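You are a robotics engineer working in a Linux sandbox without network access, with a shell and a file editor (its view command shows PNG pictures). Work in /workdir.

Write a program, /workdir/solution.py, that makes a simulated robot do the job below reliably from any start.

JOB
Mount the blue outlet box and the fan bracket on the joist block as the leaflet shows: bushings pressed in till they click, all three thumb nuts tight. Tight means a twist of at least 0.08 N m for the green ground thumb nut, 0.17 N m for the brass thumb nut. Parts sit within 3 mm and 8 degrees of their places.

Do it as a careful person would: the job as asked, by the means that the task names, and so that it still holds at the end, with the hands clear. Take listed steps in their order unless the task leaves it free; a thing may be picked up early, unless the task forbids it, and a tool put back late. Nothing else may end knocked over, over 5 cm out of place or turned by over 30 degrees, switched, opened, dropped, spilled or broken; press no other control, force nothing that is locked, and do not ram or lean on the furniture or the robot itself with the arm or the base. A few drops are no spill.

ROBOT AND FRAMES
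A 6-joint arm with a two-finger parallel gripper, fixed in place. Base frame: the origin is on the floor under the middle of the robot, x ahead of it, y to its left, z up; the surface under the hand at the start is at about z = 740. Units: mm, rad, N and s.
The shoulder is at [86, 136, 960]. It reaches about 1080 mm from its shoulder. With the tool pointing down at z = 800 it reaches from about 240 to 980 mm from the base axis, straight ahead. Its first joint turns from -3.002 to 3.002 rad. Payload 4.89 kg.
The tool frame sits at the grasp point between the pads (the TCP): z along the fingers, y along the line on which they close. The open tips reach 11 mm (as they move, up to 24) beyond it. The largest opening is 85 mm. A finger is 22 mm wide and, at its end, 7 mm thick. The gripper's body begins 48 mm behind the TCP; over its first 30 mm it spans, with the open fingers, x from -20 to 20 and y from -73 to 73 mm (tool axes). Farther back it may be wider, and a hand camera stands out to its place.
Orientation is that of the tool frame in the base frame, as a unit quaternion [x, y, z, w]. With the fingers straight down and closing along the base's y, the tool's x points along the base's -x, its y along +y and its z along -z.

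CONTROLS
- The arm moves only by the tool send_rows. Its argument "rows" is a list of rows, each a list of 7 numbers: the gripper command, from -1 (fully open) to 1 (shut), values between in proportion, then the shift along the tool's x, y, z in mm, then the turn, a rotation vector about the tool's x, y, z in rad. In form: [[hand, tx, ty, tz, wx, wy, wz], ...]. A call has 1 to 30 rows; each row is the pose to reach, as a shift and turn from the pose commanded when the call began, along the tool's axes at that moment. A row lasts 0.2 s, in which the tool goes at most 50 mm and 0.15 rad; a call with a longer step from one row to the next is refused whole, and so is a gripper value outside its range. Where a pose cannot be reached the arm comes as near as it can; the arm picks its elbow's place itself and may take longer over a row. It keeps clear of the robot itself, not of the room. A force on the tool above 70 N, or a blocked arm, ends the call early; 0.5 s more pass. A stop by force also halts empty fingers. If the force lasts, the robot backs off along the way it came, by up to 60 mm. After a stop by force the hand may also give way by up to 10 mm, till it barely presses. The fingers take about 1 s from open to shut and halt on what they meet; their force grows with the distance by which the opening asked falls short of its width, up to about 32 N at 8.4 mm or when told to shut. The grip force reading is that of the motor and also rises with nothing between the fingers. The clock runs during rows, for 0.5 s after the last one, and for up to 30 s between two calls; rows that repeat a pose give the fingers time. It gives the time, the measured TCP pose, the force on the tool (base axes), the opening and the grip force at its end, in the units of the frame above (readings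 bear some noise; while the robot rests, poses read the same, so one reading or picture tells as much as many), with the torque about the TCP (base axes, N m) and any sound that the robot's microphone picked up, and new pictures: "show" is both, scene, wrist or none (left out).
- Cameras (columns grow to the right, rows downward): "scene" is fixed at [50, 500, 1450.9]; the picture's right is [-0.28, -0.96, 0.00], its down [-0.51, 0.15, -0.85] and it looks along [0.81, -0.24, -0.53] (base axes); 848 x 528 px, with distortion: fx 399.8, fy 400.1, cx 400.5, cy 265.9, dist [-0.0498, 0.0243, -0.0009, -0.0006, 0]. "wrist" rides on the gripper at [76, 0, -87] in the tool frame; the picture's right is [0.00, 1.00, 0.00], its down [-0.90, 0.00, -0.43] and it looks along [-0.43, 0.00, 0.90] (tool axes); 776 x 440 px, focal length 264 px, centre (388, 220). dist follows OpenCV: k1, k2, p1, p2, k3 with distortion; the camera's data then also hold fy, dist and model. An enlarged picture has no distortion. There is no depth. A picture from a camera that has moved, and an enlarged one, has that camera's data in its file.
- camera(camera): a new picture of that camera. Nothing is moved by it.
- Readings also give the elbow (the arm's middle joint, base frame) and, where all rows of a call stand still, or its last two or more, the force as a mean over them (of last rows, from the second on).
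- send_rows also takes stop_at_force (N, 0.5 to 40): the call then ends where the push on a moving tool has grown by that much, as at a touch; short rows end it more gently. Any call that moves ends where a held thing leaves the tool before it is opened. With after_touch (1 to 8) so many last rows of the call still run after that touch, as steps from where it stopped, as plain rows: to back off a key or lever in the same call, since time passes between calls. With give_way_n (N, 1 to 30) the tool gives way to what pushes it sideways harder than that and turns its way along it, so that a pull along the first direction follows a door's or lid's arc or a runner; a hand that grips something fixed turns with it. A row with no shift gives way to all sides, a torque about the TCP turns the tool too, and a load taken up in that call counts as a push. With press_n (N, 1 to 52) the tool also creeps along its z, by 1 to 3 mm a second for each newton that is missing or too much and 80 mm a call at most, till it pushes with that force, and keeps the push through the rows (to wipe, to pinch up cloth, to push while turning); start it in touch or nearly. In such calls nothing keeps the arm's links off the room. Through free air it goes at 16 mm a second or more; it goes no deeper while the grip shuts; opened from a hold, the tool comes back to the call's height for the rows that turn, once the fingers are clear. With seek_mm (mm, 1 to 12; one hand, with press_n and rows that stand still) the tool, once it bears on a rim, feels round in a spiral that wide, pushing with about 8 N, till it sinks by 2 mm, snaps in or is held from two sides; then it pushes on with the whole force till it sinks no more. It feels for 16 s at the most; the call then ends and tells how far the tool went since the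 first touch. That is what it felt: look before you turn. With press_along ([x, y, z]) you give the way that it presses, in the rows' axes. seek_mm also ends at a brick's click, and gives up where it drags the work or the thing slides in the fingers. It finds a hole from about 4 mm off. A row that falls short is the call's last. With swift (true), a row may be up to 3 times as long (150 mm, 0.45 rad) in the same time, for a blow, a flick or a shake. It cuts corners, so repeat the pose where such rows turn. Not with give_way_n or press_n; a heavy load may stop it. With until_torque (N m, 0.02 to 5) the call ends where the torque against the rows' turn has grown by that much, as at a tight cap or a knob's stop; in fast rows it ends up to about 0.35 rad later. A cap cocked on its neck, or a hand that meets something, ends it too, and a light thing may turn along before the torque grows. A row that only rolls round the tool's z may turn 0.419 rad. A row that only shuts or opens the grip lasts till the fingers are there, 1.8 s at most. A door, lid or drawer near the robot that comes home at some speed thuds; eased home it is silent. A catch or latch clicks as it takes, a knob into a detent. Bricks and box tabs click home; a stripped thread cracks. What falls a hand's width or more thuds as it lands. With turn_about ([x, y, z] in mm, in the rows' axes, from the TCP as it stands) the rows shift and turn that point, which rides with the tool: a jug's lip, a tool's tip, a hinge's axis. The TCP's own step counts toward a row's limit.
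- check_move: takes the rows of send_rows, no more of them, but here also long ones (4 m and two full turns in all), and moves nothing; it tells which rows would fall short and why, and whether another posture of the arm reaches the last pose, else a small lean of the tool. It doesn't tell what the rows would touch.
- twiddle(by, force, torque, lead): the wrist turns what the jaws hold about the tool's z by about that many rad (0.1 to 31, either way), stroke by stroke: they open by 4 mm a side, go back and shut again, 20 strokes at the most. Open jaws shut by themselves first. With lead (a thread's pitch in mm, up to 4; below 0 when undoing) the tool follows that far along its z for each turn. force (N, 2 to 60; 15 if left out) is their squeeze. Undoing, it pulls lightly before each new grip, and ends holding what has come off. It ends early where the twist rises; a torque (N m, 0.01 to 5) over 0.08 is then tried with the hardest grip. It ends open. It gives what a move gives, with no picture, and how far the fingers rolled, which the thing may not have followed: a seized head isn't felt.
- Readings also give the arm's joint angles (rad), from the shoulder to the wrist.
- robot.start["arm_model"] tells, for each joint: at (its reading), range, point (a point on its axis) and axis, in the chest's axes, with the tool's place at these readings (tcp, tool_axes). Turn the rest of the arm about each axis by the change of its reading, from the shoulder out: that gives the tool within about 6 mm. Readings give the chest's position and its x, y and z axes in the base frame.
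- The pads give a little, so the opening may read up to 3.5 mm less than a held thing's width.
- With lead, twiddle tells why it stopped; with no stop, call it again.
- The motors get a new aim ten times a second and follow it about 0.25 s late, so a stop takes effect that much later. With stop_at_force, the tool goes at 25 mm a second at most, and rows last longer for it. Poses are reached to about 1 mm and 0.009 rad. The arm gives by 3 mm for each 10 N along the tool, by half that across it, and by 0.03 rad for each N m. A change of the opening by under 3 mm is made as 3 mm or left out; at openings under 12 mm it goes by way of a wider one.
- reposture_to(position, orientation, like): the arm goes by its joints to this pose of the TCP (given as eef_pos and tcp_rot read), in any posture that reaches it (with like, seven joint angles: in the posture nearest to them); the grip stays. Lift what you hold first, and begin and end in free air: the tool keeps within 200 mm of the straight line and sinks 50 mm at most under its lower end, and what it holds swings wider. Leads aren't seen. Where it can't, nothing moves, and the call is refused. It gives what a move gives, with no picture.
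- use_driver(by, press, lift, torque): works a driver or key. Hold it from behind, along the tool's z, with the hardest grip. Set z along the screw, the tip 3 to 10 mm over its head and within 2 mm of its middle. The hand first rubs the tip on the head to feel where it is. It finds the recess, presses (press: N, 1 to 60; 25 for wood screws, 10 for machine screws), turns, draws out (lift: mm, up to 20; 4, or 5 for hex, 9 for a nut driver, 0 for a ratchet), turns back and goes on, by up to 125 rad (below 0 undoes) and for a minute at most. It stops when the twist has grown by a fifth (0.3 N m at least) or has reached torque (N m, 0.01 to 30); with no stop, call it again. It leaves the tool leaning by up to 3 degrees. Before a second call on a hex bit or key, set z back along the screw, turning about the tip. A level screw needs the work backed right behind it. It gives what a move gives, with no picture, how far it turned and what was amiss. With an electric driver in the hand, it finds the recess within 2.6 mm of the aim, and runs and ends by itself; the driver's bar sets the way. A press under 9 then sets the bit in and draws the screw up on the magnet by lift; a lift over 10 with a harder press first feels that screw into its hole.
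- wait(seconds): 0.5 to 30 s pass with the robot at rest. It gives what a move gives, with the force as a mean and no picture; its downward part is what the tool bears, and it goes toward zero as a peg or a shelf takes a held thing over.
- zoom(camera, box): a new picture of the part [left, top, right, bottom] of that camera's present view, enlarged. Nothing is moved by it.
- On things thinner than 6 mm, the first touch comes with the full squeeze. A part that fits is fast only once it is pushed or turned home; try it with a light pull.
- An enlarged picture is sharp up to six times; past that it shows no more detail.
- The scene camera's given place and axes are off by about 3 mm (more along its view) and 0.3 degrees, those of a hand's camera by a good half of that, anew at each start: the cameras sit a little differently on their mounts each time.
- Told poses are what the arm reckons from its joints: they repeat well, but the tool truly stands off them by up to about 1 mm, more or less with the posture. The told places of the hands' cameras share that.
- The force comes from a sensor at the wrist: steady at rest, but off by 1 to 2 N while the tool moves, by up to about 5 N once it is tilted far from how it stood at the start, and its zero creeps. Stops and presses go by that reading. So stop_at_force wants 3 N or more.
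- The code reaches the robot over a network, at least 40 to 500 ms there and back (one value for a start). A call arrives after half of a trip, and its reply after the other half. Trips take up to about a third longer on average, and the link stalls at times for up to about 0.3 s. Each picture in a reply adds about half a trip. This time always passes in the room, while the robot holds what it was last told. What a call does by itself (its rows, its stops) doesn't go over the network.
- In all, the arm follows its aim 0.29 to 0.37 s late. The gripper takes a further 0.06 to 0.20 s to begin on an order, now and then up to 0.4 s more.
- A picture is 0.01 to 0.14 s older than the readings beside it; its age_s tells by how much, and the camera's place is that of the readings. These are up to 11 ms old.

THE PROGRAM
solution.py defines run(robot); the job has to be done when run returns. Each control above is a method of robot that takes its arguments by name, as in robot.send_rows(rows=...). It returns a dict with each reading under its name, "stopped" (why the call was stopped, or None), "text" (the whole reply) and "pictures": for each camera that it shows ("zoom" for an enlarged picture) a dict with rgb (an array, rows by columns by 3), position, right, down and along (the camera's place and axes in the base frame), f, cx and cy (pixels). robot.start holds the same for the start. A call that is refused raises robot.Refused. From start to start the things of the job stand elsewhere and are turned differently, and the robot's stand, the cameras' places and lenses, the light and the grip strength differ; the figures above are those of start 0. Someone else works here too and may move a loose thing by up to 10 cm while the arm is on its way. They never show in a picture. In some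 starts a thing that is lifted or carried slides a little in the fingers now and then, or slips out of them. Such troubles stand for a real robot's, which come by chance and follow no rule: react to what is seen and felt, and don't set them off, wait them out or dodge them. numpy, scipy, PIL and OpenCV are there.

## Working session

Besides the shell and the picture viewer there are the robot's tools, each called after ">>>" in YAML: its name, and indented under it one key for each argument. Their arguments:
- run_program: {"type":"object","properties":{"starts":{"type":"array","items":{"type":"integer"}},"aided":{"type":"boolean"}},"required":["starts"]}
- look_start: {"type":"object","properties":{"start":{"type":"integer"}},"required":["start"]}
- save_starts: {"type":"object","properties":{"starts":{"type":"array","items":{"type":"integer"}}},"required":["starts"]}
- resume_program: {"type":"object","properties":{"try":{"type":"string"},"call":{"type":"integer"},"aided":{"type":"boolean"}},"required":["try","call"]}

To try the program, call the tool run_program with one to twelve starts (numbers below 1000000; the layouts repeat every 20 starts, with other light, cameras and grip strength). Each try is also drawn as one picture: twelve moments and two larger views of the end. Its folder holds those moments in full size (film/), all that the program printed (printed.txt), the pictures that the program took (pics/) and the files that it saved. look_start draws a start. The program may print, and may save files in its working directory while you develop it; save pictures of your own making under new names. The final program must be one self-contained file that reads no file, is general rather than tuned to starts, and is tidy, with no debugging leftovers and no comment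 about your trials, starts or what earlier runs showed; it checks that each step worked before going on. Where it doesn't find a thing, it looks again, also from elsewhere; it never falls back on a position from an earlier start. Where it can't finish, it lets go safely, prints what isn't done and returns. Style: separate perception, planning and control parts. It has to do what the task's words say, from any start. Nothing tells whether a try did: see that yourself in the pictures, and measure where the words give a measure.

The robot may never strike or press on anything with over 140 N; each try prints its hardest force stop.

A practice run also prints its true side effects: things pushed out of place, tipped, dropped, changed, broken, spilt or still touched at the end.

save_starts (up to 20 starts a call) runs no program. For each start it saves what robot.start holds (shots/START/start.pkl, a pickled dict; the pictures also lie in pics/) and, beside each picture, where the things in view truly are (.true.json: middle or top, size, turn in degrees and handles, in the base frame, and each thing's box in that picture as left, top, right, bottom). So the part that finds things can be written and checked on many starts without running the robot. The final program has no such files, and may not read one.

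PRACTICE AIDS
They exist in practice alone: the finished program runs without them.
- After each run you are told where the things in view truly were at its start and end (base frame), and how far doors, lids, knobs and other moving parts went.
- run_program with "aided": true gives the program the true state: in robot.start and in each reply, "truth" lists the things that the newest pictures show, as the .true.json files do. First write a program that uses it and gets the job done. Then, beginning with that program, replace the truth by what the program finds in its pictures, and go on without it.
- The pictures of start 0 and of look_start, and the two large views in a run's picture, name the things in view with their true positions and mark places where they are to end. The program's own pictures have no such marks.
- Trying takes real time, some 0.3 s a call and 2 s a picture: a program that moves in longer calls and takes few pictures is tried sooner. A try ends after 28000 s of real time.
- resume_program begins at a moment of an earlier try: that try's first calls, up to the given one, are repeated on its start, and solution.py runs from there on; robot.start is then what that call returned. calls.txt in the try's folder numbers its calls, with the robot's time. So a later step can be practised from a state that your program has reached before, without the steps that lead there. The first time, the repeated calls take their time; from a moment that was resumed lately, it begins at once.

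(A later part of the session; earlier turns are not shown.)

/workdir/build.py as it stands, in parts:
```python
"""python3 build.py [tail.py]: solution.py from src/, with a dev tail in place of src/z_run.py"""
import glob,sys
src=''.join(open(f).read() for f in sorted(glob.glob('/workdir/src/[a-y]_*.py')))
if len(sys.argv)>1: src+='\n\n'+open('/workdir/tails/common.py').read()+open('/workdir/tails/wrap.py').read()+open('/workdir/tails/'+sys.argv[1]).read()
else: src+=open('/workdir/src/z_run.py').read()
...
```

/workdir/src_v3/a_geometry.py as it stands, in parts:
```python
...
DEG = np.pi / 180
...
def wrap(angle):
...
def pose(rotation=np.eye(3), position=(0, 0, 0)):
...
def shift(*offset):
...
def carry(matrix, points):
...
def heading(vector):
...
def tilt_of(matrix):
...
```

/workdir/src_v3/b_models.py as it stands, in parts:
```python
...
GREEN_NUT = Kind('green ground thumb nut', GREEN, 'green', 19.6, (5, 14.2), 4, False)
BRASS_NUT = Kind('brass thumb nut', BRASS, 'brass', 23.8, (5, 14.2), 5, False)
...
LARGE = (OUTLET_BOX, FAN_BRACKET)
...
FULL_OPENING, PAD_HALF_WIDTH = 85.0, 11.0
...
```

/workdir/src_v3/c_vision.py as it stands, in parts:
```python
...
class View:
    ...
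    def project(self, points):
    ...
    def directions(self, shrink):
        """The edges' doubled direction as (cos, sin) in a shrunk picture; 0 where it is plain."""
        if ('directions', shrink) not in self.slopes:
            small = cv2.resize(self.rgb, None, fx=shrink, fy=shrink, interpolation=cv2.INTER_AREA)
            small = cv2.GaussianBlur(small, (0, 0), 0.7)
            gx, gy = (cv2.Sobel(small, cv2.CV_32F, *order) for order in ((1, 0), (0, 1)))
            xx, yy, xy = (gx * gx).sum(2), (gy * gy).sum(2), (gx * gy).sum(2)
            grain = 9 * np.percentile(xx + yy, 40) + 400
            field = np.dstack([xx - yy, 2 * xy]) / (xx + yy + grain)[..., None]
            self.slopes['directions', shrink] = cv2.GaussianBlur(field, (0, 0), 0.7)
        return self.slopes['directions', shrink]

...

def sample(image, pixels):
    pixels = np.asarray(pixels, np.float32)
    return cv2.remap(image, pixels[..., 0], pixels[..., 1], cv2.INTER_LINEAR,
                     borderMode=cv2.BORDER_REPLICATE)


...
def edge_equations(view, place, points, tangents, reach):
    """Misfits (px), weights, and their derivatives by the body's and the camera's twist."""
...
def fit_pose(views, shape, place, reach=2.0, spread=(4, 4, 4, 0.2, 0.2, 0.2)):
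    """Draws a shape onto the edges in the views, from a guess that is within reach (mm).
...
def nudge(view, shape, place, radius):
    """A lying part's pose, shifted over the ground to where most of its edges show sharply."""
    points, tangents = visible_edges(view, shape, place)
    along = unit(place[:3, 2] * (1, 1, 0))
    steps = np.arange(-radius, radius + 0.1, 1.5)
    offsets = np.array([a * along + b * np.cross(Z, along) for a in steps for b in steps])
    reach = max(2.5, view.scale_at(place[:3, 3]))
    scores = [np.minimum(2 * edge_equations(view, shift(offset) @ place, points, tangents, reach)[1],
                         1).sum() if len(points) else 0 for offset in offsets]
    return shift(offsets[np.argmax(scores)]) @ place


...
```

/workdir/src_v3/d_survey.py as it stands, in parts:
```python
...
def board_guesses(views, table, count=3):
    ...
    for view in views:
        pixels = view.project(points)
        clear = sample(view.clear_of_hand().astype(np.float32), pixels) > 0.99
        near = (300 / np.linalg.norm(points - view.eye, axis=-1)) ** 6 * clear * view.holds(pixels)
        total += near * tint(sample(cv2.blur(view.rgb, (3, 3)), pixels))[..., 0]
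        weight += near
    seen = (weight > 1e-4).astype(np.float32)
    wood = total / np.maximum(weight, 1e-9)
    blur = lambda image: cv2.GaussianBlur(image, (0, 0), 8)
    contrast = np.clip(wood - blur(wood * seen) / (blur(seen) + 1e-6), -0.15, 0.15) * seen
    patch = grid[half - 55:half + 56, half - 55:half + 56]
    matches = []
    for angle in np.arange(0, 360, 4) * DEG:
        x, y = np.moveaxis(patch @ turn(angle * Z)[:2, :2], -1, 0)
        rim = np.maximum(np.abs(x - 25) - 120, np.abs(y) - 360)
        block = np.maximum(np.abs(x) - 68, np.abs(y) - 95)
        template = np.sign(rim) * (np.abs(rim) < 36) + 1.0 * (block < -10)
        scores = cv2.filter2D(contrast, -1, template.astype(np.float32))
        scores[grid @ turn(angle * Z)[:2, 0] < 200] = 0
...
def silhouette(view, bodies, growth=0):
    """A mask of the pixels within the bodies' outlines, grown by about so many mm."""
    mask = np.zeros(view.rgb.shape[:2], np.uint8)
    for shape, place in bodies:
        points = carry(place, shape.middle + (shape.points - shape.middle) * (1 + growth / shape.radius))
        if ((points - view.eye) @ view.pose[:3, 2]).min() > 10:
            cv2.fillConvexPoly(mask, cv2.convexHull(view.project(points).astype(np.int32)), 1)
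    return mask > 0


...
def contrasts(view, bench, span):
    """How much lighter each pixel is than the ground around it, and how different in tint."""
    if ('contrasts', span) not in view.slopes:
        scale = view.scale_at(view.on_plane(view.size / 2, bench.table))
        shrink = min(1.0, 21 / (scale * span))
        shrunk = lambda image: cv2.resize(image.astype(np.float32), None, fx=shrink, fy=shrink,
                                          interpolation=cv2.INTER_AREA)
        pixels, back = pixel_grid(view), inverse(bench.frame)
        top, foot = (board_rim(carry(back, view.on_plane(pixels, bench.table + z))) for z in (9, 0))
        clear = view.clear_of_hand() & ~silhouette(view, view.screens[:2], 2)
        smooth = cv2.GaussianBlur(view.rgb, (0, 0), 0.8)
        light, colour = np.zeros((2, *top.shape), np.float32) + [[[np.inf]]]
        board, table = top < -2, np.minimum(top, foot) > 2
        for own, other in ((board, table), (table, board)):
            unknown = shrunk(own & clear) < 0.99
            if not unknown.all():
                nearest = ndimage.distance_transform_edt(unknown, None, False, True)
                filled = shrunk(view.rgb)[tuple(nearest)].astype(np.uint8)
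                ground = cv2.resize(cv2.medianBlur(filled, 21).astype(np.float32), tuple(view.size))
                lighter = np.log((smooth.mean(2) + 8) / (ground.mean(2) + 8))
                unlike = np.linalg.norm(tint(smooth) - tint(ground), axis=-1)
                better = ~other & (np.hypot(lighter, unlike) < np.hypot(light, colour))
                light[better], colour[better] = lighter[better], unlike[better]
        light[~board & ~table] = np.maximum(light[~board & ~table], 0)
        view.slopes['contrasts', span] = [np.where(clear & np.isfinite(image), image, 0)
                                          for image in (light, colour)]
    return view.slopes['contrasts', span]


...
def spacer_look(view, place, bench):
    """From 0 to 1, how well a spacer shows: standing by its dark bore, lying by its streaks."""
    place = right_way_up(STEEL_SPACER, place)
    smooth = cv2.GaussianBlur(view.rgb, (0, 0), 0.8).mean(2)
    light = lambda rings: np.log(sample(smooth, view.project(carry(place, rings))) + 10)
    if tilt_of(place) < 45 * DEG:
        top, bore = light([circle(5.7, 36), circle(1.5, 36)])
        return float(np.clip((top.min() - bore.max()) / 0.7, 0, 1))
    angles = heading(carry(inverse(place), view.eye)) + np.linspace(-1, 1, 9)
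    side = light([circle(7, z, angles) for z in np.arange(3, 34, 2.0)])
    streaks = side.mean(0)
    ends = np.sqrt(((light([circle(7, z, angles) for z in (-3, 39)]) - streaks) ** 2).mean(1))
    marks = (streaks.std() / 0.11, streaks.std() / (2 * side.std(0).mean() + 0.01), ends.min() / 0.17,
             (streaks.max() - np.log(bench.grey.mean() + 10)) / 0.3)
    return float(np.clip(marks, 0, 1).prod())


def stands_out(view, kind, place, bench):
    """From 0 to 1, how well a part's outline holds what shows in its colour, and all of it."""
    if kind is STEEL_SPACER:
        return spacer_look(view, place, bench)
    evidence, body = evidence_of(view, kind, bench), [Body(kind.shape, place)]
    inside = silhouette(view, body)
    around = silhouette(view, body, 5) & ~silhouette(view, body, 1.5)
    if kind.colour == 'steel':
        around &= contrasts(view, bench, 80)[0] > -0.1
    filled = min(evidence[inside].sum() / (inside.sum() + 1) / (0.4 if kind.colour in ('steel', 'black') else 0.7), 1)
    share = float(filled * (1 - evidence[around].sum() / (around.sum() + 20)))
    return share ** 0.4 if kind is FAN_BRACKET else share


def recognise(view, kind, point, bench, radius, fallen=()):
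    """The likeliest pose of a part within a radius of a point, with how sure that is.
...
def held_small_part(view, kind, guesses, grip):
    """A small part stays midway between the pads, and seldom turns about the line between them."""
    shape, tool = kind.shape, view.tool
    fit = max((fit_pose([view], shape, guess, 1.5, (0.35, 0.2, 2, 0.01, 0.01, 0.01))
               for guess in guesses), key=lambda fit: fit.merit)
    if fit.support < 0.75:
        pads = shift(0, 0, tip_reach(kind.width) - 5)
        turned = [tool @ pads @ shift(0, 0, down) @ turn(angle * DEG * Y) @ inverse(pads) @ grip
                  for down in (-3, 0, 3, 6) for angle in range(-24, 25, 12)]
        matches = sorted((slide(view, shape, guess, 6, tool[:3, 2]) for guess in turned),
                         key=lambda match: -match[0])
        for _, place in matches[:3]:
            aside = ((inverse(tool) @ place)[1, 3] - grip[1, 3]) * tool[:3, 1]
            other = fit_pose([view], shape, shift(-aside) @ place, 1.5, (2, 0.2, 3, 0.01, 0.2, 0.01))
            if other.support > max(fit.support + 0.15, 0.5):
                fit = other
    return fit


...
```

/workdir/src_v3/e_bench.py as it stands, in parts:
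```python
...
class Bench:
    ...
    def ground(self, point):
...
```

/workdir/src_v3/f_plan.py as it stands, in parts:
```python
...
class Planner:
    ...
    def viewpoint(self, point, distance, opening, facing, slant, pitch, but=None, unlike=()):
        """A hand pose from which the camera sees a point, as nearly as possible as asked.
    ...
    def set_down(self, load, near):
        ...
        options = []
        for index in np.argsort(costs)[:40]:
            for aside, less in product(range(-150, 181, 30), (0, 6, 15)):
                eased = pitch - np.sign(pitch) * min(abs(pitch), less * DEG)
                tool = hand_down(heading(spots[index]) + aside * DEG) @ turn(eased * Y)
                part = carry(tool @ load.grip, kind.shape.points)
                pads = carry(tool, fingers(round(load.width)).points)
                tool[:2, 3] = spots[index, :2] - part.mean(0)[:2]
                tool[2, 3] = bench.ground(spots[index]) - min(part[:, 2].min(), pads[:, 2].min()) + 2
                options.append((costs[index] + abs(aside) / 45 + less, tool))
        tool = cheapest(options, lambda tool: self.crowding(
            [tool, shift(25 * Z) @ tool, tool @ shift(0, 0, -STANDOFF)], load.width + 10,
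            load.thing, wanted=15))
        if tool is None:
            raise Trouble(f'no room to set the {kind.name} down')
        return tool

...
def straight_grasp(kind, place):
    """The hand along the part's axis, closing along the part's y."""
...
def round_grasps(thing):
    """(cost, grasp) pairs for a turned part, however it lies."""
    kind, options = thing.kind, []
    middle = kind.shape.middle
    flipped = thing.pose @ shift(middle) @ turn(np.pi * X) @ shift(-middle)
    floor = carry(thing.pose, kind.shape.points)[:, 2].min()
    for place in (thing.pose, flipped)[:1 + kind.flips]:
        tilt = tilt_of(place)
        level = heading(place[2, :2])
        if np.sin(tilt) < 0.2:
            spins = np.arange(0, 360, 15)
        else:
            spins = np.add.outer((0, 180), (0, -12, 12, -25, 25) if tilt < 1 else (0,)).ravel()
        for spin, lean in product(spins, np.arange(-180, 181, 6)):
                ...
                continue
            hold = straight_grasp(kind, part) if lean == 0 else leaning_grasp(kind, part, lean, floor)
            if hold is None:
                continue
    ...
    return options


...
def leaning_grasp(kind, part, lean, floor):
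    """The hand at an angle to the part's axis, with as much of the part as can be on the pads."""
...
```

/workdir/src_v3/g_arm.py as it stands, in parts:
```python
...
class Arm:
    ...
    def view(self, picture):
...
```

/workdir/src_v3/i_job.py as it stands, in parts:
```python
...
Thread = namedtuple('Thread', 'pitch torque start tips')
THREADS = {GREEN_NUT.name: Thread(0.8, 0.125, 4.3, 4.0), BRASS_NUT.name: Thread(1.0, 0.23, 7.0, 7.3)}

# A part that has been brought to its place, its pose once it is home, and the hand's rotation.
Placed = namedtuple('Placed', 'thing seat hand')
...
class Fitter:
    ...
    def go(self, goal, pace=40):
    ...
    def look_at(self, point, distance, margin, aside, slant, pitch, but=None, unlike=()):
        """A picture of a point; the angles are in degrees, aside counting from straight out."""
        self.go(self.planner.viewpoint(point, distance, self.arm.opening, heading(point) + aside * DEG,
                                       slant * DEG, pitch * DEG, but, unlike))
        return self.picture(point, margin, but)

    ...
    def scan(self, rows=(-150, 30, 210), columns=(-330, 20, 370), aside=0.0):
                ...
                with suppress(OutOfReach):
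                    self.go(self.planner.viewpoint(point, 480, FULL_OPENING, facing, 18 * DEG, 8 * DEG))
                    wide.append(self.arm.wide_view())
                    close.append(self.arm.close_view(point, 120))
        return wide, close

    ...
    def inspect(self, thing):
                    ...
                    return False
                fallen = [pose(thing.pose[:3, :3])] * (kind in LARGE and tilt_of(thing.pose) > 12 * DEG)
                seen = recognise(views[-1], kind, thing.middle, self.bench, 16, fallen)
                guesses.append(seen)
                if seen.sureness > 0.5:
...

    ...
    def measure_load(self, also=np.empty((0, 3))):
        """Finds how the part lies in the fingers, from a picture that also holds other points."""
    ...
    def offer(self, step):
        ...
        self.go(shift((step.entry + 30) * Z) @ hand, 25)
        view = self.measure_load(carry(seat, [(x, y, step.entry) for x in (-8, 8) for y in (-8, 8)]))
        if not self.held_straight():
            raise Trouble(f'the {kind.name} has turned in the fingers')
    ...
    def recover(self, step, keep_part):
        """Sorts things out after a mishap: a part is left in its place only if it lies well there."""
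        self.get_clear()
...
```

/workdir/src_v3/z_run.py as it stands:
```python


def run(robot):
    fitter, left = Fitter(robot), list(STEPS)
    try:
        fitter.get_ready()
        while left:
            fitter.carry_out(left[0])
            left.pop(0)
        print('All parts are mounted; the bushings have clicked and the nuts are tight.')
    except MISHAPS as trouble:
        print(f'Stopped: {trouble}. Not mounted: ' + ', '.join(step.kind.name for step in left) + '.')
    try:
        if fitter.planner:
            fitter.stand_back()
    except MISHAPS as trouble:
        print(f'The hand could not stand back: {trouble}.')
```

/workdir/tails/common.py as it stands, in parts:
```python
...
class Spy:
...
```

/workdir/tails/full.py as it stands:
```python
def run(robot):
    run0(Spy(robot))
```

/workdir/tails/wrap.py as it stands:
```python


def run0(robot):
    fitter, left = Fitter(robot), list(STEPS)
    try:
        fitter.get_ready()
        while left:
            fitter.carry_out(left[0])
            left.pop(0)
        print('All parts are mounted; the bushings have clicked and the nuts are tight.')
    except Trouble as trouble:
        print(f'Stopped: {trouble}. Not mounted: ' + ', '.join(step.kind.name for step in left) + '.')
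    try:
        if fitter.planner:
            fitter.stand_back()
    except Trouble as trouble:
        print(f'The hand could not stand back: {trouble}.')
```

```bash
cd /workdir && python3 - <<'E'
def sub(f,a,b,n=1):
    f='src/'+f; s=open(f).read(); assert s.count(a)==n,(f,a,s.count(a)); open(f,'w').write(s.replace(a,b))
sub('c_vision.py','''    scores = [np.minimum(2 * edge_equations(view, shift(offset) @ place, points, tangents, reach)[1],
                         1).sum() if len(points) else 0 for offset in offsets]
    return shift(offsets[np.argmax(scores)]) @ place
''','''
    def score(guess):
        return np.minimum(2 * edge_equations(view, guess, points, tangents, reach)[1], 1).sum()

    return max((shift(offset) @ place for offset in offsets), key=score) if len(points) else place
''')
sub('d_survey.py','''        points = carry(place, shape.middle + (shape.points - shape.middle) * (1 + growth / shape.radius))
''','''        scale = 1 + growth / shape.radius
        points = carry(place, shape.middle + (shape.points - shape.middle) * scale)
''')
sub('d_survey.py','''    marks = (streaks.std() / 0.11, streaks.std() / (2 * side.std(0).mean() + 0.01), ends.min() / 0.17,
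             (streaks.max() - np.log(bench.grey.mean() + 10)) / 0.3)
''','''    marks = (streaks.std() / 0.11, streaks.std() / (2 * side.std(0).mean() + 0.01),
             ends.min() / 0.17, (streaks.max() - np.log(bench.grey.mean() + 10)) / 0.3)
''')
sub('d_survey.py','''    filled = min(evidence[inside].sum() / (inside.sum() + 1) / (0.4 if kind.colour in ('steel', 'black') else 0.7), 1)
''','''    enough = 0.4 if kind.colour in ('steel', 'black') else 0.7
    filled = min(evidence[inside].sum() / (inside.sum() + 1) / enough, 1)
''')
sub('d_survey.py','''            other = fit_pose([view], shape, shift(-aside) @ place, 1.5, (2, 0.2, 3, 0.01, 0.2, 0.01))
''','''            other = fit_pose([view], shape, shift(-aside) @ place, 1.5,
                             (2, 0.2, 3, 0.01, 0.2, 0.01))
''')
sub('d_survey.py','''    blur = lambda image: cv2.GaussianBlur(image, (0, 0), 8)
    contrast = np.clip(wood - blur(wood * seen) / (blur(seen) + 1e-6), -0.15, 0.15) * seen
''','''    nearby, share = (cv2.GaussianBlur(image, (0, 0), 8) for image in (wood * seen, seen))
    contrast = np.clip(wood - nearby / (share + 1e-6), -0.15, 0.15) * seen
''')
sub('d_survey.py','''        shrunk = lambda image: cv2.resize(image.astype(np.float32), None, fx=shrink, fy=shrink,
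                                          interpolation=cv2.INTER_AREA)
''','')
sub('d_survey.py','shrunk(own & clear)','shrunk(own & clear, shrink)')
sub('d_survey.py','shrunk(view.rgb)[','shrunk(view.rgb, shrink)[')
sub('d_survey.py','''    light = lambda rings: np.log(sample(smooth, view.project(carry(place, rings))) + 10)
''','''
    def light(rings):
        return np.log(sample(smooth, view.project(carry(place, rings))) + 10)

''')
sub('c_vision.py','''            small = cv2.resize(self.rgb, None, fx=shrink, fy=shrink, interpolation=cv2.INTER_AREA)
            small = cv2.GaussianBlur(small, (0, 0), 0.7)
''','''            small = cv2.GaussianBlur(shrunk(self.rgb, shrink), (0, 0), 0.7)
''')
sub('c_vision.py','''def sample(image, pixels):
''','''def shrunk(image, factor):
    return cv2.resize(image.astype(np.float32), None, fx=factor, fy=factor,
                      interpolation=cv2.INTER_AREA)


def sample(image, pixels):
''')
sub('f_plan.py','''                tool[2, 3] = bench.ground(spots[index]) - min(part[:, 2].min(), pads[:, 2].min()) + 2
''','''                tool[2, 3] = bench.ground(spots[index]) - np.vstack([part, pads])[:, 2].min() + 2
''')
sub('f_plan.py','''            hold = straight_grasp(kind, part) if lean == 0 else leaning_grasp(kind, part, lean, floor)
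''','''            hold = leaning_grasp(kind, part, lean, floor) if lean else straight_grasp(kind, part)
''')
sub('i_job.py','''THREADS = {GREEN_NUT.name: Thread(0.8, 0.125, 4.3, 4.0), BRASS_NUT.name: Thread(1.0, 0.23, 7.0, 7.3)}
''','''THREADS = {GREEN_NUT.name: Thread(0.8, 0.125, 4.3, 4.0),
           BRASS_NUT.name: Thread(1.0, 0.23, 7.0, 7.3)}
''')
sub('i_job.py','''        self.go(self.planner.viewpoint(point, distance, self.arm.opening, heading(point) + aside * DEG,
                                       slant * DEG, pitch * DEG, but, unlike))
''','''        facing = heading(point) + aside * DEG
        self.go(self.planner.viewpoint(point, distance, self.arm.opening, facing,
                                       slant * DEG, pitch * DEG, but, unlike))
''')
sub('i_job.py','''                    self.go(self.planner.viewpoint(point, 480, FULL_OPENING, facing, 18 * DEG, 8 * DEG))
''','''                    self.go(self.planner.viewpoint(point, 480, FULL_OPENING, facing,
                                                   18 * DEG, 8 * DEG))
''')
sub('i_job.py','''                fallen = [pose(thing.pose[:3, :3])] * (kind in LARGE and tilt_of(thing.pose) > 12 * DEG)
                seen = recognise(views[-1], kind, thing.middle, self.bench, 16, fallen)
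''','''                fallen = kind in LARGE and tilt_of(thing.pose) > 12 * DEG
                seen = recognise(views[-1], kind, thing.middle, self.bench, 16,
                                 [pose(thing.pose[:3, :3])] if fallen else [])
''')
sub('i_job.py','''        view = self.measure_load(carry(seat, [(x, y, step.entry) for x in (-8, 8) for y in (-8, 8)]))
''','''        view = self.measure_load(carry(seat, list(product((-8, 8), (-8, 8), [step.entry]))))
''')
sub('i_job.py','''"""Sorts things out after a mishap: a part is left in its place only if it lies well there."""''','''"""Sorts things out after a mishap: a part stays in its place only if it lies well there."""''')
sub('z_run.py','''        print(f'Stopped: {trouble}. Not mounted: ' + ', '.join(step.kind.name for step in left) + '.')
''','''        missing = ', '.join(step.kind.name for step in left)
        print(f'Stopped: {trouble}. Not mounted: {missing}.')
''')
# dev tail: run the real run() under the spy
open('tails/full.py','w').write(open('src/z_run.py').read().replace('def run(','def run0(')+'\n\ndef run(robot):\n    run0(Spy(robot))\n')
s=open('tails/wrap.py').read(); s=s[:s.index('def run0(')] if 'def run0(' in s else s; open('tails/wrap.py','w').write(s)
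E
grep -n "run0" tails/*.py; python3 build.py && awk 'length>100 {print FILENAME":"FNR": "$0}' src/*.py
```

```text
tails/drops.py:23:    run0(Spy(robot))
tails/full.py:3:def run0(robot):
tails/full.py:22:    run0(Spy(robot))
2227 lines
```

```bash
cd /workdir && cat > build.py <<'E'
"""python3 build.py [tail.py]: solution.py from src/, with a dev tail after it"""
import glob,sys
src=''.join(open(f).read() for f in sorted(glob.glob('/workdir/src/[a-z]_*.py')))
if len(sys.argv)>1: src=src.replace('def run(robot)','def run0(robot)')+'\n\n'+open('/workdir/tails/common.py').read()+open('/workdir/tails/wrap.py').read()+open('/workdir/tails/'+sys.argv[1]).read()
compile(src,'solution.py','exec')
open('/workdir/solution.py','w').write(src)
print(len(src.splitlines()),'lines')
E
printf '\ndef run(robot):\n    run0(Spy(robot))\n' > tails/full.py; head -5 dev.py; python3 build.py full.py
```

```text
import glob,pickle,json,sys,time
_src=''.join(open(f).read() for f in sorted(glob.glob('/workdir/src/[a-y]_*.py')))
open('/tmp/_all.py','w').write(_src)
exec(compile(_src,'/tmp/_all.py','exec'))
from mont import mont
2349 lines
```

>>> run_program:
  starts: [128,130,132,133]

```text
start 128: the program ran to its end; ended at 2101 s after 690 calls; force stops 0; side effects: none; picture: runs/038_start128/film.png
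truly, at the start (base frame, mm): blue outlet box middle [618.0, -128.0, 768.0], turned -90.0 degrees; steel spacer middle [722.0, -145.0, 758.0], turned -170.0 degrees; rubber isolator middle [640.0, -739.0, 744.0], turned -97.0 degrees; wide washer middle [578.0, -570.0, 759.0], turned -90.0 degrees; steel spacer middle [482.0, -492.0, 767.0], turned 134.0 degrees; rubber isolator middle [715.0, -263.0, 744.0], turned -137.0 degrees; wide washer middle [518.0, -570.0, 759.0], turned -90.0 degrees; ball seat bracket middle [668.0, -578.0, 774.0], turned 77.0 degrees; green ground thumb nut middle [435.0, -216.0, 748.0], turned -129.0 degrees; cable bushing middle [556.0, 104.0, 749.0], turned -83.0 degrees; brass thumb nut middle [578.0, -635.0, 756.0], turned 90.0 degrees; cable bushing middle [519.0, -65.0, 758.0], turned -122.0 degrees; brass thumb nut middle [518.0, -635.0, 756.0], turned 90.0 degrees; joist block middle [548.0, -340.0, 803.0], turned -90.0 degrees; grey kit board middle [573.0, -340.0, 751.0], turned -90.0 degrees
truly, at the end (base frame, mm): blue outlet box middle [549.0, -340.0, 814.0], turned -89.0 degrees; steel spacer middle [591.0, -381.0, 816.0], turned 169.0 degrees; wide washer middle [507.0, -297.0, 847.0], turned -78.0 degrees; steel spacer middle [507.0, -297.0, 816.0], turned 141.0 degrees; wide washer middle [590.0, -381.0, 847.0], turned -54.0 degrees; ball seat bracket middle [548.0, -340.0, 868.0], turned -45.0 degrees; green ground thumb nut middle [549.0, -340.0, 810.0], turned -151.0 degrees; cable bushing middle [577.0, -311.0, 801.0], turned 143.0 degrees; brass thumb nut middle [591.0, -381.0, 855.0], turned 93.0 degrees; cable bushing middle [522.0, -368.0, 801.0], turned -116.0 degrees; brass thumb nut middle [507.0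, -298.0, 855.0], turned 100.0 degrees; joist block middle [549.0, -339.0, 803.0], turned -90.0 degrees; grey kit board middle [573.0, -340.0, 751.0], turned -90.0 degrees; outlet box leaflet middle [847.0, -318.0, 873.0], turned -91.0 degrees
3, 'lead': 0.25} 0 p [590.5, -381.4, 878.0] F [-0.5, -1.1, -0.2] T [0.19, -0.08, 0.0] o 34.7 0.0 mean force: [-0.53, -0.9, -0.08] | fingers rolled: 14.992 | strokes: 6
   [635] twiddle {'by': 15, 'force': 15, 'torque': 0.23, 'lead': 0.25} 0 p [590.8, -381.8, 877.7] F [-1.3, -0.5, 0.8] T [0.11, -0.19, 0.0] o 34.7 0.1 mean force: [-1.25, -0.74, 0.85] | fingers rolled: 10.804 | strokes: 6 | stopped: the twist at the wrist rose to the torque asked for
  check [162, 163] [ 0.39  0.05 -0.08] T1.4 Y1.5 sup 0.53 in block [ 42.12 -42.31  52.92]
## saved step11 at call 642, pics 220, t=1852.2
===== 12 brass thumb nut real 2231s
  block [164, 165] [0.19 0.24 0.  ] T0.0 Y0.1 sup 0.80 box [-0.12 -0.49  0.38] T0.3 Y0.9
  inspect [166, 167] brass thumb nut [ 517.7 -634.6  756.3] [ 517.68 -634.64  748.77] T0.0 Y1.5 sure 0.69 hover 0.0 guesses [0, 0]
  grasp lean 0 tilt 0 facing -57 open 23.8+12 probe 0.0 at [ 517.68 -634.64  778.19]
  held 168 [-0.26 -0.11 28.42] was [-0.23 -0.   28.73] rot [ 0.16 -0.03 -0.  ] sup 0.59 free [-0.09 -0.11 28.19] [0.18 0.03 0.  ] open 22.9
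  held 169 [-0.06 -0.13 28.01] was [-0.26 -0.11 28.42] rot [-0.03 -0.3   0.  ] sup 0.55 free [ 0.07 -0.23 27.74] [-0.44 -0.61  0.24] open 22.9
  drift 170 [-0.49  0.26  0.  ] sup 0.79
  height 15.07 lateral [ 0.22 -0.57]
   [664] send_rows {'stop_at_force': 6} 12 p [506.0, -297.6, 882.6] F [-0.7, -0.6, 0.6] T [0.18, -0.05, 0.02] o 22.9 32.0 stopped in row 8: the force on the tool changed by as much as was asked; the commanded pose now lies on the ro
  height 6.77 lateral [-0.08 -0.27]
   [665] twiddle {'by': 12, 'force': 15, 'torque': 0.23, 'lead': 1.0} 0 p [506.0, -297.8, 880.2] F [-0.6, -0.5, -0.2] T [0.11, -0.09, 0.0] o 34.7 0.0 mean force: [-0.46, -0.42, -0.06] | fingers rolled: 12.008 | strokes: 5
   [678] twiddle {'by': 15, 'force': 15, 'torque': 0.23, 'lead': 0.25} 0 p [506.3, -297.3, 878.2] F [-0.3, -1.0, -0.7] T [0.17, -0.03, 0.0] o 34.7 0.1 mean force: [-0.58, -0.89, -0.45] | fingers rolled: 14.992 | strokes: 6
   [681] twiddle {'by': 15, 'force': 15, 'torque': 0.23, 'lead': 0.25} 0 p [506.2, -297.9, 879.0] F [0.1, -0.7, -0.3] T [0.15, 0.02, -0.01] o 34.7 0.0 mean force: [0.02, -0.84, -0.33] | fingers rolled: 10.821 | strokes: 6 | stopped: the twist at the wrist rose to the torque asked for
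  check [171, 172] [0.18 0.34 0.32] T1.3 Y-0.4 sup 0.53 in block [-42.16  42.46  53.32]
## saved step12 at call 688, pics 229, t=2095.8
All parts are mounted; the bushings have clicked and the nuts are tight.

start 130: the program ran to its end; ended at 1645 s after 523 calls; force stops 0; side effects: none; picture: runs/038_start130/film.png
truly, at the start (base frame, mm): blue outlet box middle [643.0, 1.0, 768.0], turned 80.0 degrees; steel spacer middle [660.0, 118.0, 767.0], turned -4.0 degrees; rubber isolator middle [706.0, -333.0, 744.0], turned 31.0 degrees; wide washer middle [578.0, -420.0, 759.0], turned -90.0 degrees; steel spacer middle [455.0, -47.0, 767.0], turned 143.0 degrees; rubber isolator middle [353.0, -275.0, 744.0], turned -8.0 degrees; wide washer middle [518.0, -420.0, 759.0], turned -90.0 degrees; ball seat bracket middle [652.0, -538.0, 774.0], turned -98.0 degrees; green ground thumb nut middle [653.0, -107.0, 756.0], turned -169.0 degrees; cable bushing middle [663.0, 182.0, 750.0], turned 168.0 degrees; brass thumb nut middle [578.0, -485.0, 756.0], turned 90.0 degrees; cable bushing middle [594.0, 161.0, 758.0], turned 96.0 degrees; brass thumb nut middle [518.0, -485.0, 756.0], turned 90.0 degrees; joist block middle [548.0, -190.0, 803.0], turned -90.0 degrees; grey kit board middle [573.0, -190.0, 751.0], turned -90.0 degrees
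truly, at the end (base frame, mm): blue outlet box middle [548.0, -190.0, 814.0], turned 91.0 degrees; steel spacer middle [506.0, -149.0, 816.0], turned -15.0 degrees; wide washer middle [590.0, -232.0, 847.0], turned -79.0 degrees; rubber isolator middle [505.0, -148.0, 838.0], turned 24.0 degrees; wide washer middle [506.0, -149.0, 847.0], turned -66.0 degrees; ball seat bracket middle [549.0, -190.0, 868.0], turned -45.0 degrees; green ground thumb nut middle [548.0, -190.0, 810.0], turned 164.0 degrees; cable bushing middle [575.0, -162.0, 801.0], turned -167.0 degrees; brass thumb nut middle [590.0, -232.0, 855.0], turned 107.0 degrees; cable bushing middle [520.0, -219.0, 801.0], turned 127.0 degrees; brass thumb nut middle [506.0, -148.0, 855.0], turned 99.0 degrees; joist block middle [548.0, -190.0, 803.0], turned -90.0 degrees; grey kit board middle [573.0, -190.0, 751.0], turned -90.0 degrees; outlet box leaflet middle [853.0, -175.0, 873.0], turned -87.0 degrees
25} 0 p [590.2, -232.0, 878.7] F [-1.0, -0.6, -0.1] T [0.07, -0.11, 0.01] o 34.9 0.1 mean force: [-0.92, -0.46, -0.09] | fingers rolled: 14.992 | strokes: 6
   [468] twiddle {'by': 15, 'force': 15, 'torque': 0.23, 'lead': 0.25} 0 p [590.5, -232.2, 878.6] F [-0.7, -0.4, -0.1] T [0.03, -0.08, 0.0] o 34.9 0.0 mean force: [-0.9, -0.49, -0.23] | fingers rolled: 10.821 | strokes: 6 | stopped: the twist at the wrist rose to the torque asked for
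  check [133, 134] [0.26 0.13 0.01] T1.0 Y2.1 sup 0.67 in block [ 41.82 -42.    53.01]
## saved step11 at call 474, pics 161, t=1400.7
===== 12 brass thumb nut real 1882s
  block [135, 136] [-0.03  0.   -0.  ] T0.0 Y-0.0 sup 0.90 box [-0.34  0.12  0.23] T0.1 Y-179.0
  inspect [137, 138] brass thumb nut [ 518.5 -484.9  755.7] [ 518.46 -484.95  748.24] T0.0 Y0.1 sure 0.73 hover -0.3 guesses [0, 0]
  grasp lean 0 tilt 0 facing -38 open 23.8+12 probe 0.0 at [ 518.46 -484.95  777.66]
  held 139 [-0.08  0.13 28.52] was [-0.38  0.   29.16] rot [-0.12 -0.21  0.  ] sup 0.58 free [ 0.48  0.2  27.86] [ 0.2   0.03 -2.73] open 24.0
  held 140 [ 0.14  0.14 28.14] was [-0.08  0.13 28.52] rot [-0.02 -0.23  0.  ] sup 0.56 free [ 0.65  0.18 27.55] [ 0.29 -0.02 -2.45] open 24.0
  drift 141 [-0.09  0.34  0.  ] sup 0.79
  height 15.32 lateral [ 0.   -0.32]
   [502] send_rows {'stop_at_force': 6} 12 p [506.1, -148.3, 882.4] F [-0.9, -0.1, 0.3] T [0.04, -0.1, 0.02] o 24.0 27.2 stopped in row 7: the force on the tool changed by as much as was asked; the commanded pose now lies on the ro
  height 6.72 lateral [-0.3   0.18]
   [503] twiddle {'by': 12, 'force': 15, 'torque': 0.23, 'lead': 1.0} 0 p [506.2, -148.6, 881.2] F [-0.9, -0.3, -0.3] T [0.04, -0.09, 0.0] o 35.8 0.1 mean force: [-0.9, -0.18, -0.27] | fingers rolled: 12.008 | strokes: 5
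   [512] twiddle {'by': 15, 'force': 15, 'torque': 0.23, 'lead': 0.25} 0 p [506.2, -148.2, 878.3] F [-1.2, -0.2, -0.3] T [0.04, -0.13, 0.01] o 35.8 0.1 mean force: [-1.23, -0.3, -0.09] | fingers rolled: 14.992 | strokes: 6
   [515] twiddle {'by': 15, 'force': 15, 'torque': 0.23, 'lead': 0.25} 0 p [506.3, -148.5, 878.5] F [-1.6, -0.3, -0.3] T [0.04, -0.2, 0.01] o 35.5 0.1 mean force: [-1.81, -0.23, -0.46] | fingers rolled: 10.821 | strokes: 6 | stopped: the twist at the wrist rose to the torque asked for
  check [142, 143] [ 0.05 -0.05  0.43] T0.6 Y-1.6 sup 0.59 in block [-42.05  42.28  53.43]
## saved step12 at call 521, pics 170, t=1639.3
All parts are mounted; the bushings have clicked and the nuts are tight.

start 132: the program ran to its end; ended at 2388 s after 794 calls; force stops 0; side effects: none; picture: runs/038_start132/film.png
truly, at the start (base frame, mm): blue outlet box middle [618.0, -78.0, 768.0], turned -90.0 degrees; steel spacer middle [610.0, 116.0, 758.0], turned 101.0 degrees; rubber isolator middle [513.0, -626.0, 753.0], turned -166.0 degrees; wide washer middle [578.0, -520.0, 759.0], turned -90.0 degrees; steel spacer middle [661.0, -332.0, 767.0], turned 81.0 degrees; rubber isolator middle [350.0, -604.0, 744.0], turned -113.0 degrees; wide washer middle [518.0, -520.0, 759.0], turned -90.0 degrees; ball seat bracket middle [626.0, -659.0, 772.0], turned 6.0 degrees; green ground thumb nut middle [558.0, 50.0, 756.0], turned 25.0 degrees; cable bushing middle [470.0, 60.0, 758.0], turned 80.0 degrees; brass thumb nut middle [578.0, -585.0, 756.0], turned 90.0 degrees; cable bushing middle [479.0, -97.0, 758.0], turned -178.0 degrees; brass thumb nut middle [518.0, -585.0, 756.0], turned 90.0 degrees; teal t-shirt middle [430.0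, 380.0, 762.0], its own corners (two of the hem, then the upper outer ends) [[379.0, 357.0, 743.0], [434.0, 386.0, 742.0], [462.0, 318.0, 741.0], [386.0, 495.0, 741.0]], the middle of its top edge [475.0, 415.0, 742.0], 22% lying open
truly, at the end (base frame, mm): blue outlet box middle [548.0, -292.0, 814.0], turned -90.0 degrees; steel spacer middle [591.0, -333.0, 816.0], turned 57.0 degrees; rubber isolator middle [506.0, -249.0, 838.0], turned -121.0 degrees; wide washer middle [590.0, -332.0, 847.0], turned -82.0 degrees; steel spacer middle [506.0, -249.0, 816.0], turned 73.0 degrees; wide washer middle [506.0, -249.0, 847.0], turned -65.0 degrees; ball seat bracket middle [548.0, -290.0, 868.0], turned -45.0 degrees; green ground thumb nut middle [548.0, -292.0, 810.0], turned 41.0 degrees; cable bushing middle [575.0, -263.0, 801.0], turned 124.0 degrees; brass thumb nut middle [384.0, -513.0, 751.0], turned -77.0 degrees; cable bushing middle [520.0, -320.0, 801.0], turned -115.0 degrees; brass thumb nut middle [591.0, -332.0, 855.0], turned 92.0 degrees
[ 518.36 -584.27  747.82] T0.0 Y-0.5 sure 0.76 hover -0.3 guesses [0, 0]
  grasp lean 0 tilt 0 facing -50 open 23.8+12 probe 0.0 at [ 518.36 -584.27  777.23]
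  held 178 [ 0.12 -0.09 29.03] was [-0.08 -0.   29.08] rot [ 0.21 -0.32 -0.  ] sup 0.64 free [ 0.28 -0.1  28.73] [ 0.27 -0.65 -0.  ] open 23.2
  held 179 [ 0.27 -0.12 28.72] was [ 0.12 -0.09 29.03] rot [ 0.02 -0.2   0.  ] sup 0.59 free [ 0.37 -0.21 28.54] [-0.36 -0.49  0.25] open 23.2
  drift 180 [-0.59 -0.05  0.  ] sup 0.73
  height 15.07 lateral [0.32 0.34]
   [647] send_rows {'stop_at_force': 6} 12 p [591.2, -331.7, 881.5] F [-2.1, 0.3, -0.3] T [-0.01, -0.27, 0.03] o 23.2 39.2 stopped in row 9: the force on the tool changed by as much as was asked; the commanded pose now lies on the ro
  height 5.77 lateral [0.56 0.17]
   [648] twiddle {'by': 12, 'force': 15, 'torque': 0.23, 'lead': 1.0} 0 p [591.7, -332.0, 880.8] F [-1.2, 0.6, -1.1] T [-0.05, -0.2, 0.02] o 34.9 0.0 mean force: [-1.15, 0.68, -0.97] | fingers rolled: 12.008 | strokes: 5
   [658] twiddle {'by': 15, 'force': 15, 'torque': 0.23, 'lead': 0.25} 0 p [591.1, -332.1, 876.8] F [-1.2, 1.1, -0.7] T [-0.13, -0.2, 0.0] o 34.9 0.2 mean force: [-1.18, 1.04, -0.81] | fingers rolled: 14.992 | strokes: 6
   [663] twiddle {'by': 15, 'force': 15, 'torque': 0.23, 'lead': 0.25} 0 p [590.8, -331.8, 877.5] F [-1.0, 0.8, -1.4] T [-0.1, -0.18, 0.01] o 34.9 0.1 mean force: [-1.07, 0.88, -1.56] | fingers rolled: 10.716 | strokes: 6 | stopped: the twist at the wrist rose to the torque asked for
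  check [181, 182] [0.42 0.26 0.12] T0.5 Y-0.9 sup 0.66 in block [ 41.9  -42.03  53.12]
## saved step11 at call 670, pics 227, t=2125.3
===== 12 brass thumb nut real 2452s
  block [183, 184] [ 0.06  0.03 -0.  ] T0.0 Y-0.0 sup 0.82 box [-0.67 -0.89  0.18] T0.5 Y0.3
  scan 7 () {'rows': (-220, -60, 120), 'columns': (-450, -150, 150, 450), 'aside': -0.8726646259971648}
  scan 8 () {'rows': (-220, -60, 120), 'columns': (-450, -150, 150, 450), 'aside': 0.8726646259971648}
  cand brass thumb nut [ 535. -878.  751.] T90 0.28
  inspect [185, 186] brass thumb nut [ 557.  -878.3  750.4] [ 564.34 -879.98  750.22] T88.3 Y169.7 sure 0.00 hover -0.6 guesses [180, 90]
  scan 9 () {'rows': (-220, -60, 120), 'columns': (-450, -150, 150, 450), 'aside': 0.0}
  cand brass thumb nut [ 385. -512.  747.] T0 0.50
  cand brass thumb nut [ 384. -513.  747.] T0 0.49
  cand brass thumb nut [ 384. -513.  747.] T0 0.49
Stopped: the brass thumb nut is nowhere to be seen. Not mounted: brass thumb nut.

start 133: the program ran to its end; ended at 1929 s after 589 calls; force stops 0; side effects: none; picture: runs/038_start133/film.png
truly, at the start (base frame, mm): blue outlet box middle [632.0, -79.0, 768.0], turned -132.0 degrees; steel spacer middle [502.0, -108.0, 767.0], turned 104.0 degrees; rubber isolator middle [417.0, -407.0, 744.0], turned 18.0 degrees; wide washer middle [578.0, -520.0, 759.0], turned -90.0 degrees; steel spacer middle [768.0, -51.0, 758.0], turned 92.0 degrees; rubber isolator middle [478.0, -638.0, 753.0], turned -37.0 degrees; wide washer middle [518.0, -520.0, 759.0], turned -90.0 degrees; ball seat bracket middle [715.0, -590.0, 772.0], turned -144.0 degrees; green ground thumb nut middle [381.0, -114.0, 748.0], turned -43.0 degrees; cable bushing middle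 [508.0, 37.0, 758.0], turned -72.0 degrees; brass thumb nut middle [578.0, -585.0, 756.0], turned 90.0 degrees; cable bushing middle [373.0, -46.0, 749.0], turned -177.0 degrees; brass thumb nut middle [518.0, -585.0, 756.0], turned 90.0 degrees; teal t-shirt middle [430.0, 380.0, 762.0], its own corners (two of the hem, then the upper outer ends) [[379.0, 357.0, 743.0], [434.0, 386.0, 742.0], [462.0, 318.0, 741.0], [386.0, 495.0, 741.0]], the middle of its top edge [475.0, 415.0, 742.0], 22% lying open
truly, at the end (base frame, mm): blue outlet box middle [548.0, -290.0, 814.0], turned -89.0 degrees; steel spacer middle [507.0, -249.0, 816.0], turned 103.0 degrees; wide washer middle [590.0, -333.0, 847.0], turned -79.0 degrees; steel spacer middle [591.0, -332.0, 816.0], turned 103.0 degrees; wide washer middle [506.0, -248.0, 847.0], turned -58.0 degrees; ball seat bracket middle [548.0, -290.0, 868.0], turned -45.0 degrees; green ground thumb nut middle [548.0, -290.0, 810.0], turned -63.0 degrees; cable bushing middle [576.0, -261.0, 801.0], turned -24.0 degrees; brass thumb nut middle [590.0, -332.0, 855.0], turned 87.0 degrees; cable bushing middle [521.0, -318.0, 801.0], turned -121.0 degrees; brass thumb nut middle [506.0, -248.0, 855.0], turned 97.0 degrees; joist block middle [548.0, -290.0, 803.0], turned -90.0 degrees; grey kit board middle [573.0, -290.0, 751.0], turned -90.0 degrees; outlet box leaflet middle [845.0, -291.0, 873.0], turned -88.0 degrees
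, 'lead': 0.25} 0 p [590.1, -332.1, 878.4] F [-0.4, 0.1, -0.5] T [0.02, -0.05, -0.01] o 35.7 0.0 mean force: [-0.43, 0.03, -0.32] | fingers rolled: 14.992 | strokes: 6
   [542] twiddle {'by': 15, 'force': 15, 'torque': 0.23, 'lead': 0.25} 0 p [590.5, -332.8, 877.3] F [-0.2, -0.2, -0.2] T [0.05, -0.04, 0.0] o 35.7 0.0 mean force: [-0.25, -0.18, -0.37] | fingers rolled: 10.751 | strokes: 6 | stopped: the twist at the wrist rose to the torque asked for
  check [155, 156] [ 0.2  -0.13  0.4 ] T1.2 Y0.2 sup 0.59 in block [ 41.55 -42.01  53.4 ]
## saved step11 at call 549, pics 189, t=1683.2
===== 12 brass thumb nut real 2036s
  block [157, 158] [-0.13  0.14  0.  ] T0.0 Y-0.1 sup 0.84 box [-0.06  0.84  0.62] T0.1 Y-179.4
  inspect [159, 160] brass thumb nut [ 518.3 -584.6  755.8] [ 518.31 -584.63  748.34] T0.0 Y1.5 sure 0.77 hover 0.1 guesses [0, 0]
  grasp lean 0 tilt 0 facing -49 open 23.8+12 probe 0.0 at [ 518.31 -584.63  777.76]
  held 161 [ 0.31  0.21 29.17] was [ 0.34 -0.   29.56] rot [-0.26  0.   -0.  ] sup 0.56 free [ 0.39  0.59 29.09] [1.15 0.18 2.81] open 22.8
  held 162 [ 0.42  0.24 28.88] was [ 0.31  0.21 29.17] rot [ 0.03 -0.2   0.  ] sup 0.55 free [ 0.63  0.44 28.58] [ 0.89 -0.31  0.21] open 22.8
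  drift 163 [-0.18  0.05  0.  ] sup 0.71
  height 14.51 lateral [0.13 0.11]
   [569] send_rows {'stop_at_force': 6} 12 p [506.6, -248.2, 882.9] F [-0.2, -0.1, 0.9] T [0.11, -0.01, 0.0] o 22.8 36.1 stopped in row 8: the force on the tool changed by as much as was asked; the commanded pose now lies on the ro
  height 6.71 lateral [-0.03  0.23]
   [570] twiddle {'by': 12, 'force': 15, 'torque': 0.23, 'lead': 1.0} 0 p [506.0, -248.3, 881.2] F [0.1, -0.4, 0.1] T [0.12, 0.01, -0.01] o 34.7 0.1 mean force: [-0.11, -0.35, 0.27] | fingers rolled: 12.008 | strokes: 5
   [577] twiddle {'by': 15, 'force': 15, 'torque': 0.23, 'lead': 0.25} 0 p [506.2, -247.9, 877.6] F [-0.4, 0.1, 0.1] T [0.01, -0.04, 0.01] o 34.7 0.1 mean force: [-0.29, 0.0, 0.14] | fingers rolled: 14.992 | strokes: 6
   [580] twiddle {'by': 15, 'force': 15, 'torque': 0.23, 'lead': 0.25} 0 p [505.7, -248.0, 877.7] F [-0.5, 0.0, 0.5] T [0.04, -0.06, -0.01] o 34.7 0.1 mean force: [-0.57, -0.09, 0.39] | fingers rolled: 10.751 | strokes: 6 | stopped: the twist at the wrist rose to the torque asked for
  check [164, 165] [0.08 0.39 0.09] T1.3 Y-1.7 sup 0.58 in block [-41.91  42.35  53.09]
## saved step12 at call 587, pics 198, t=1923.4
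All parts are mounted; the bushings have clicked and the nuts are tight.
```

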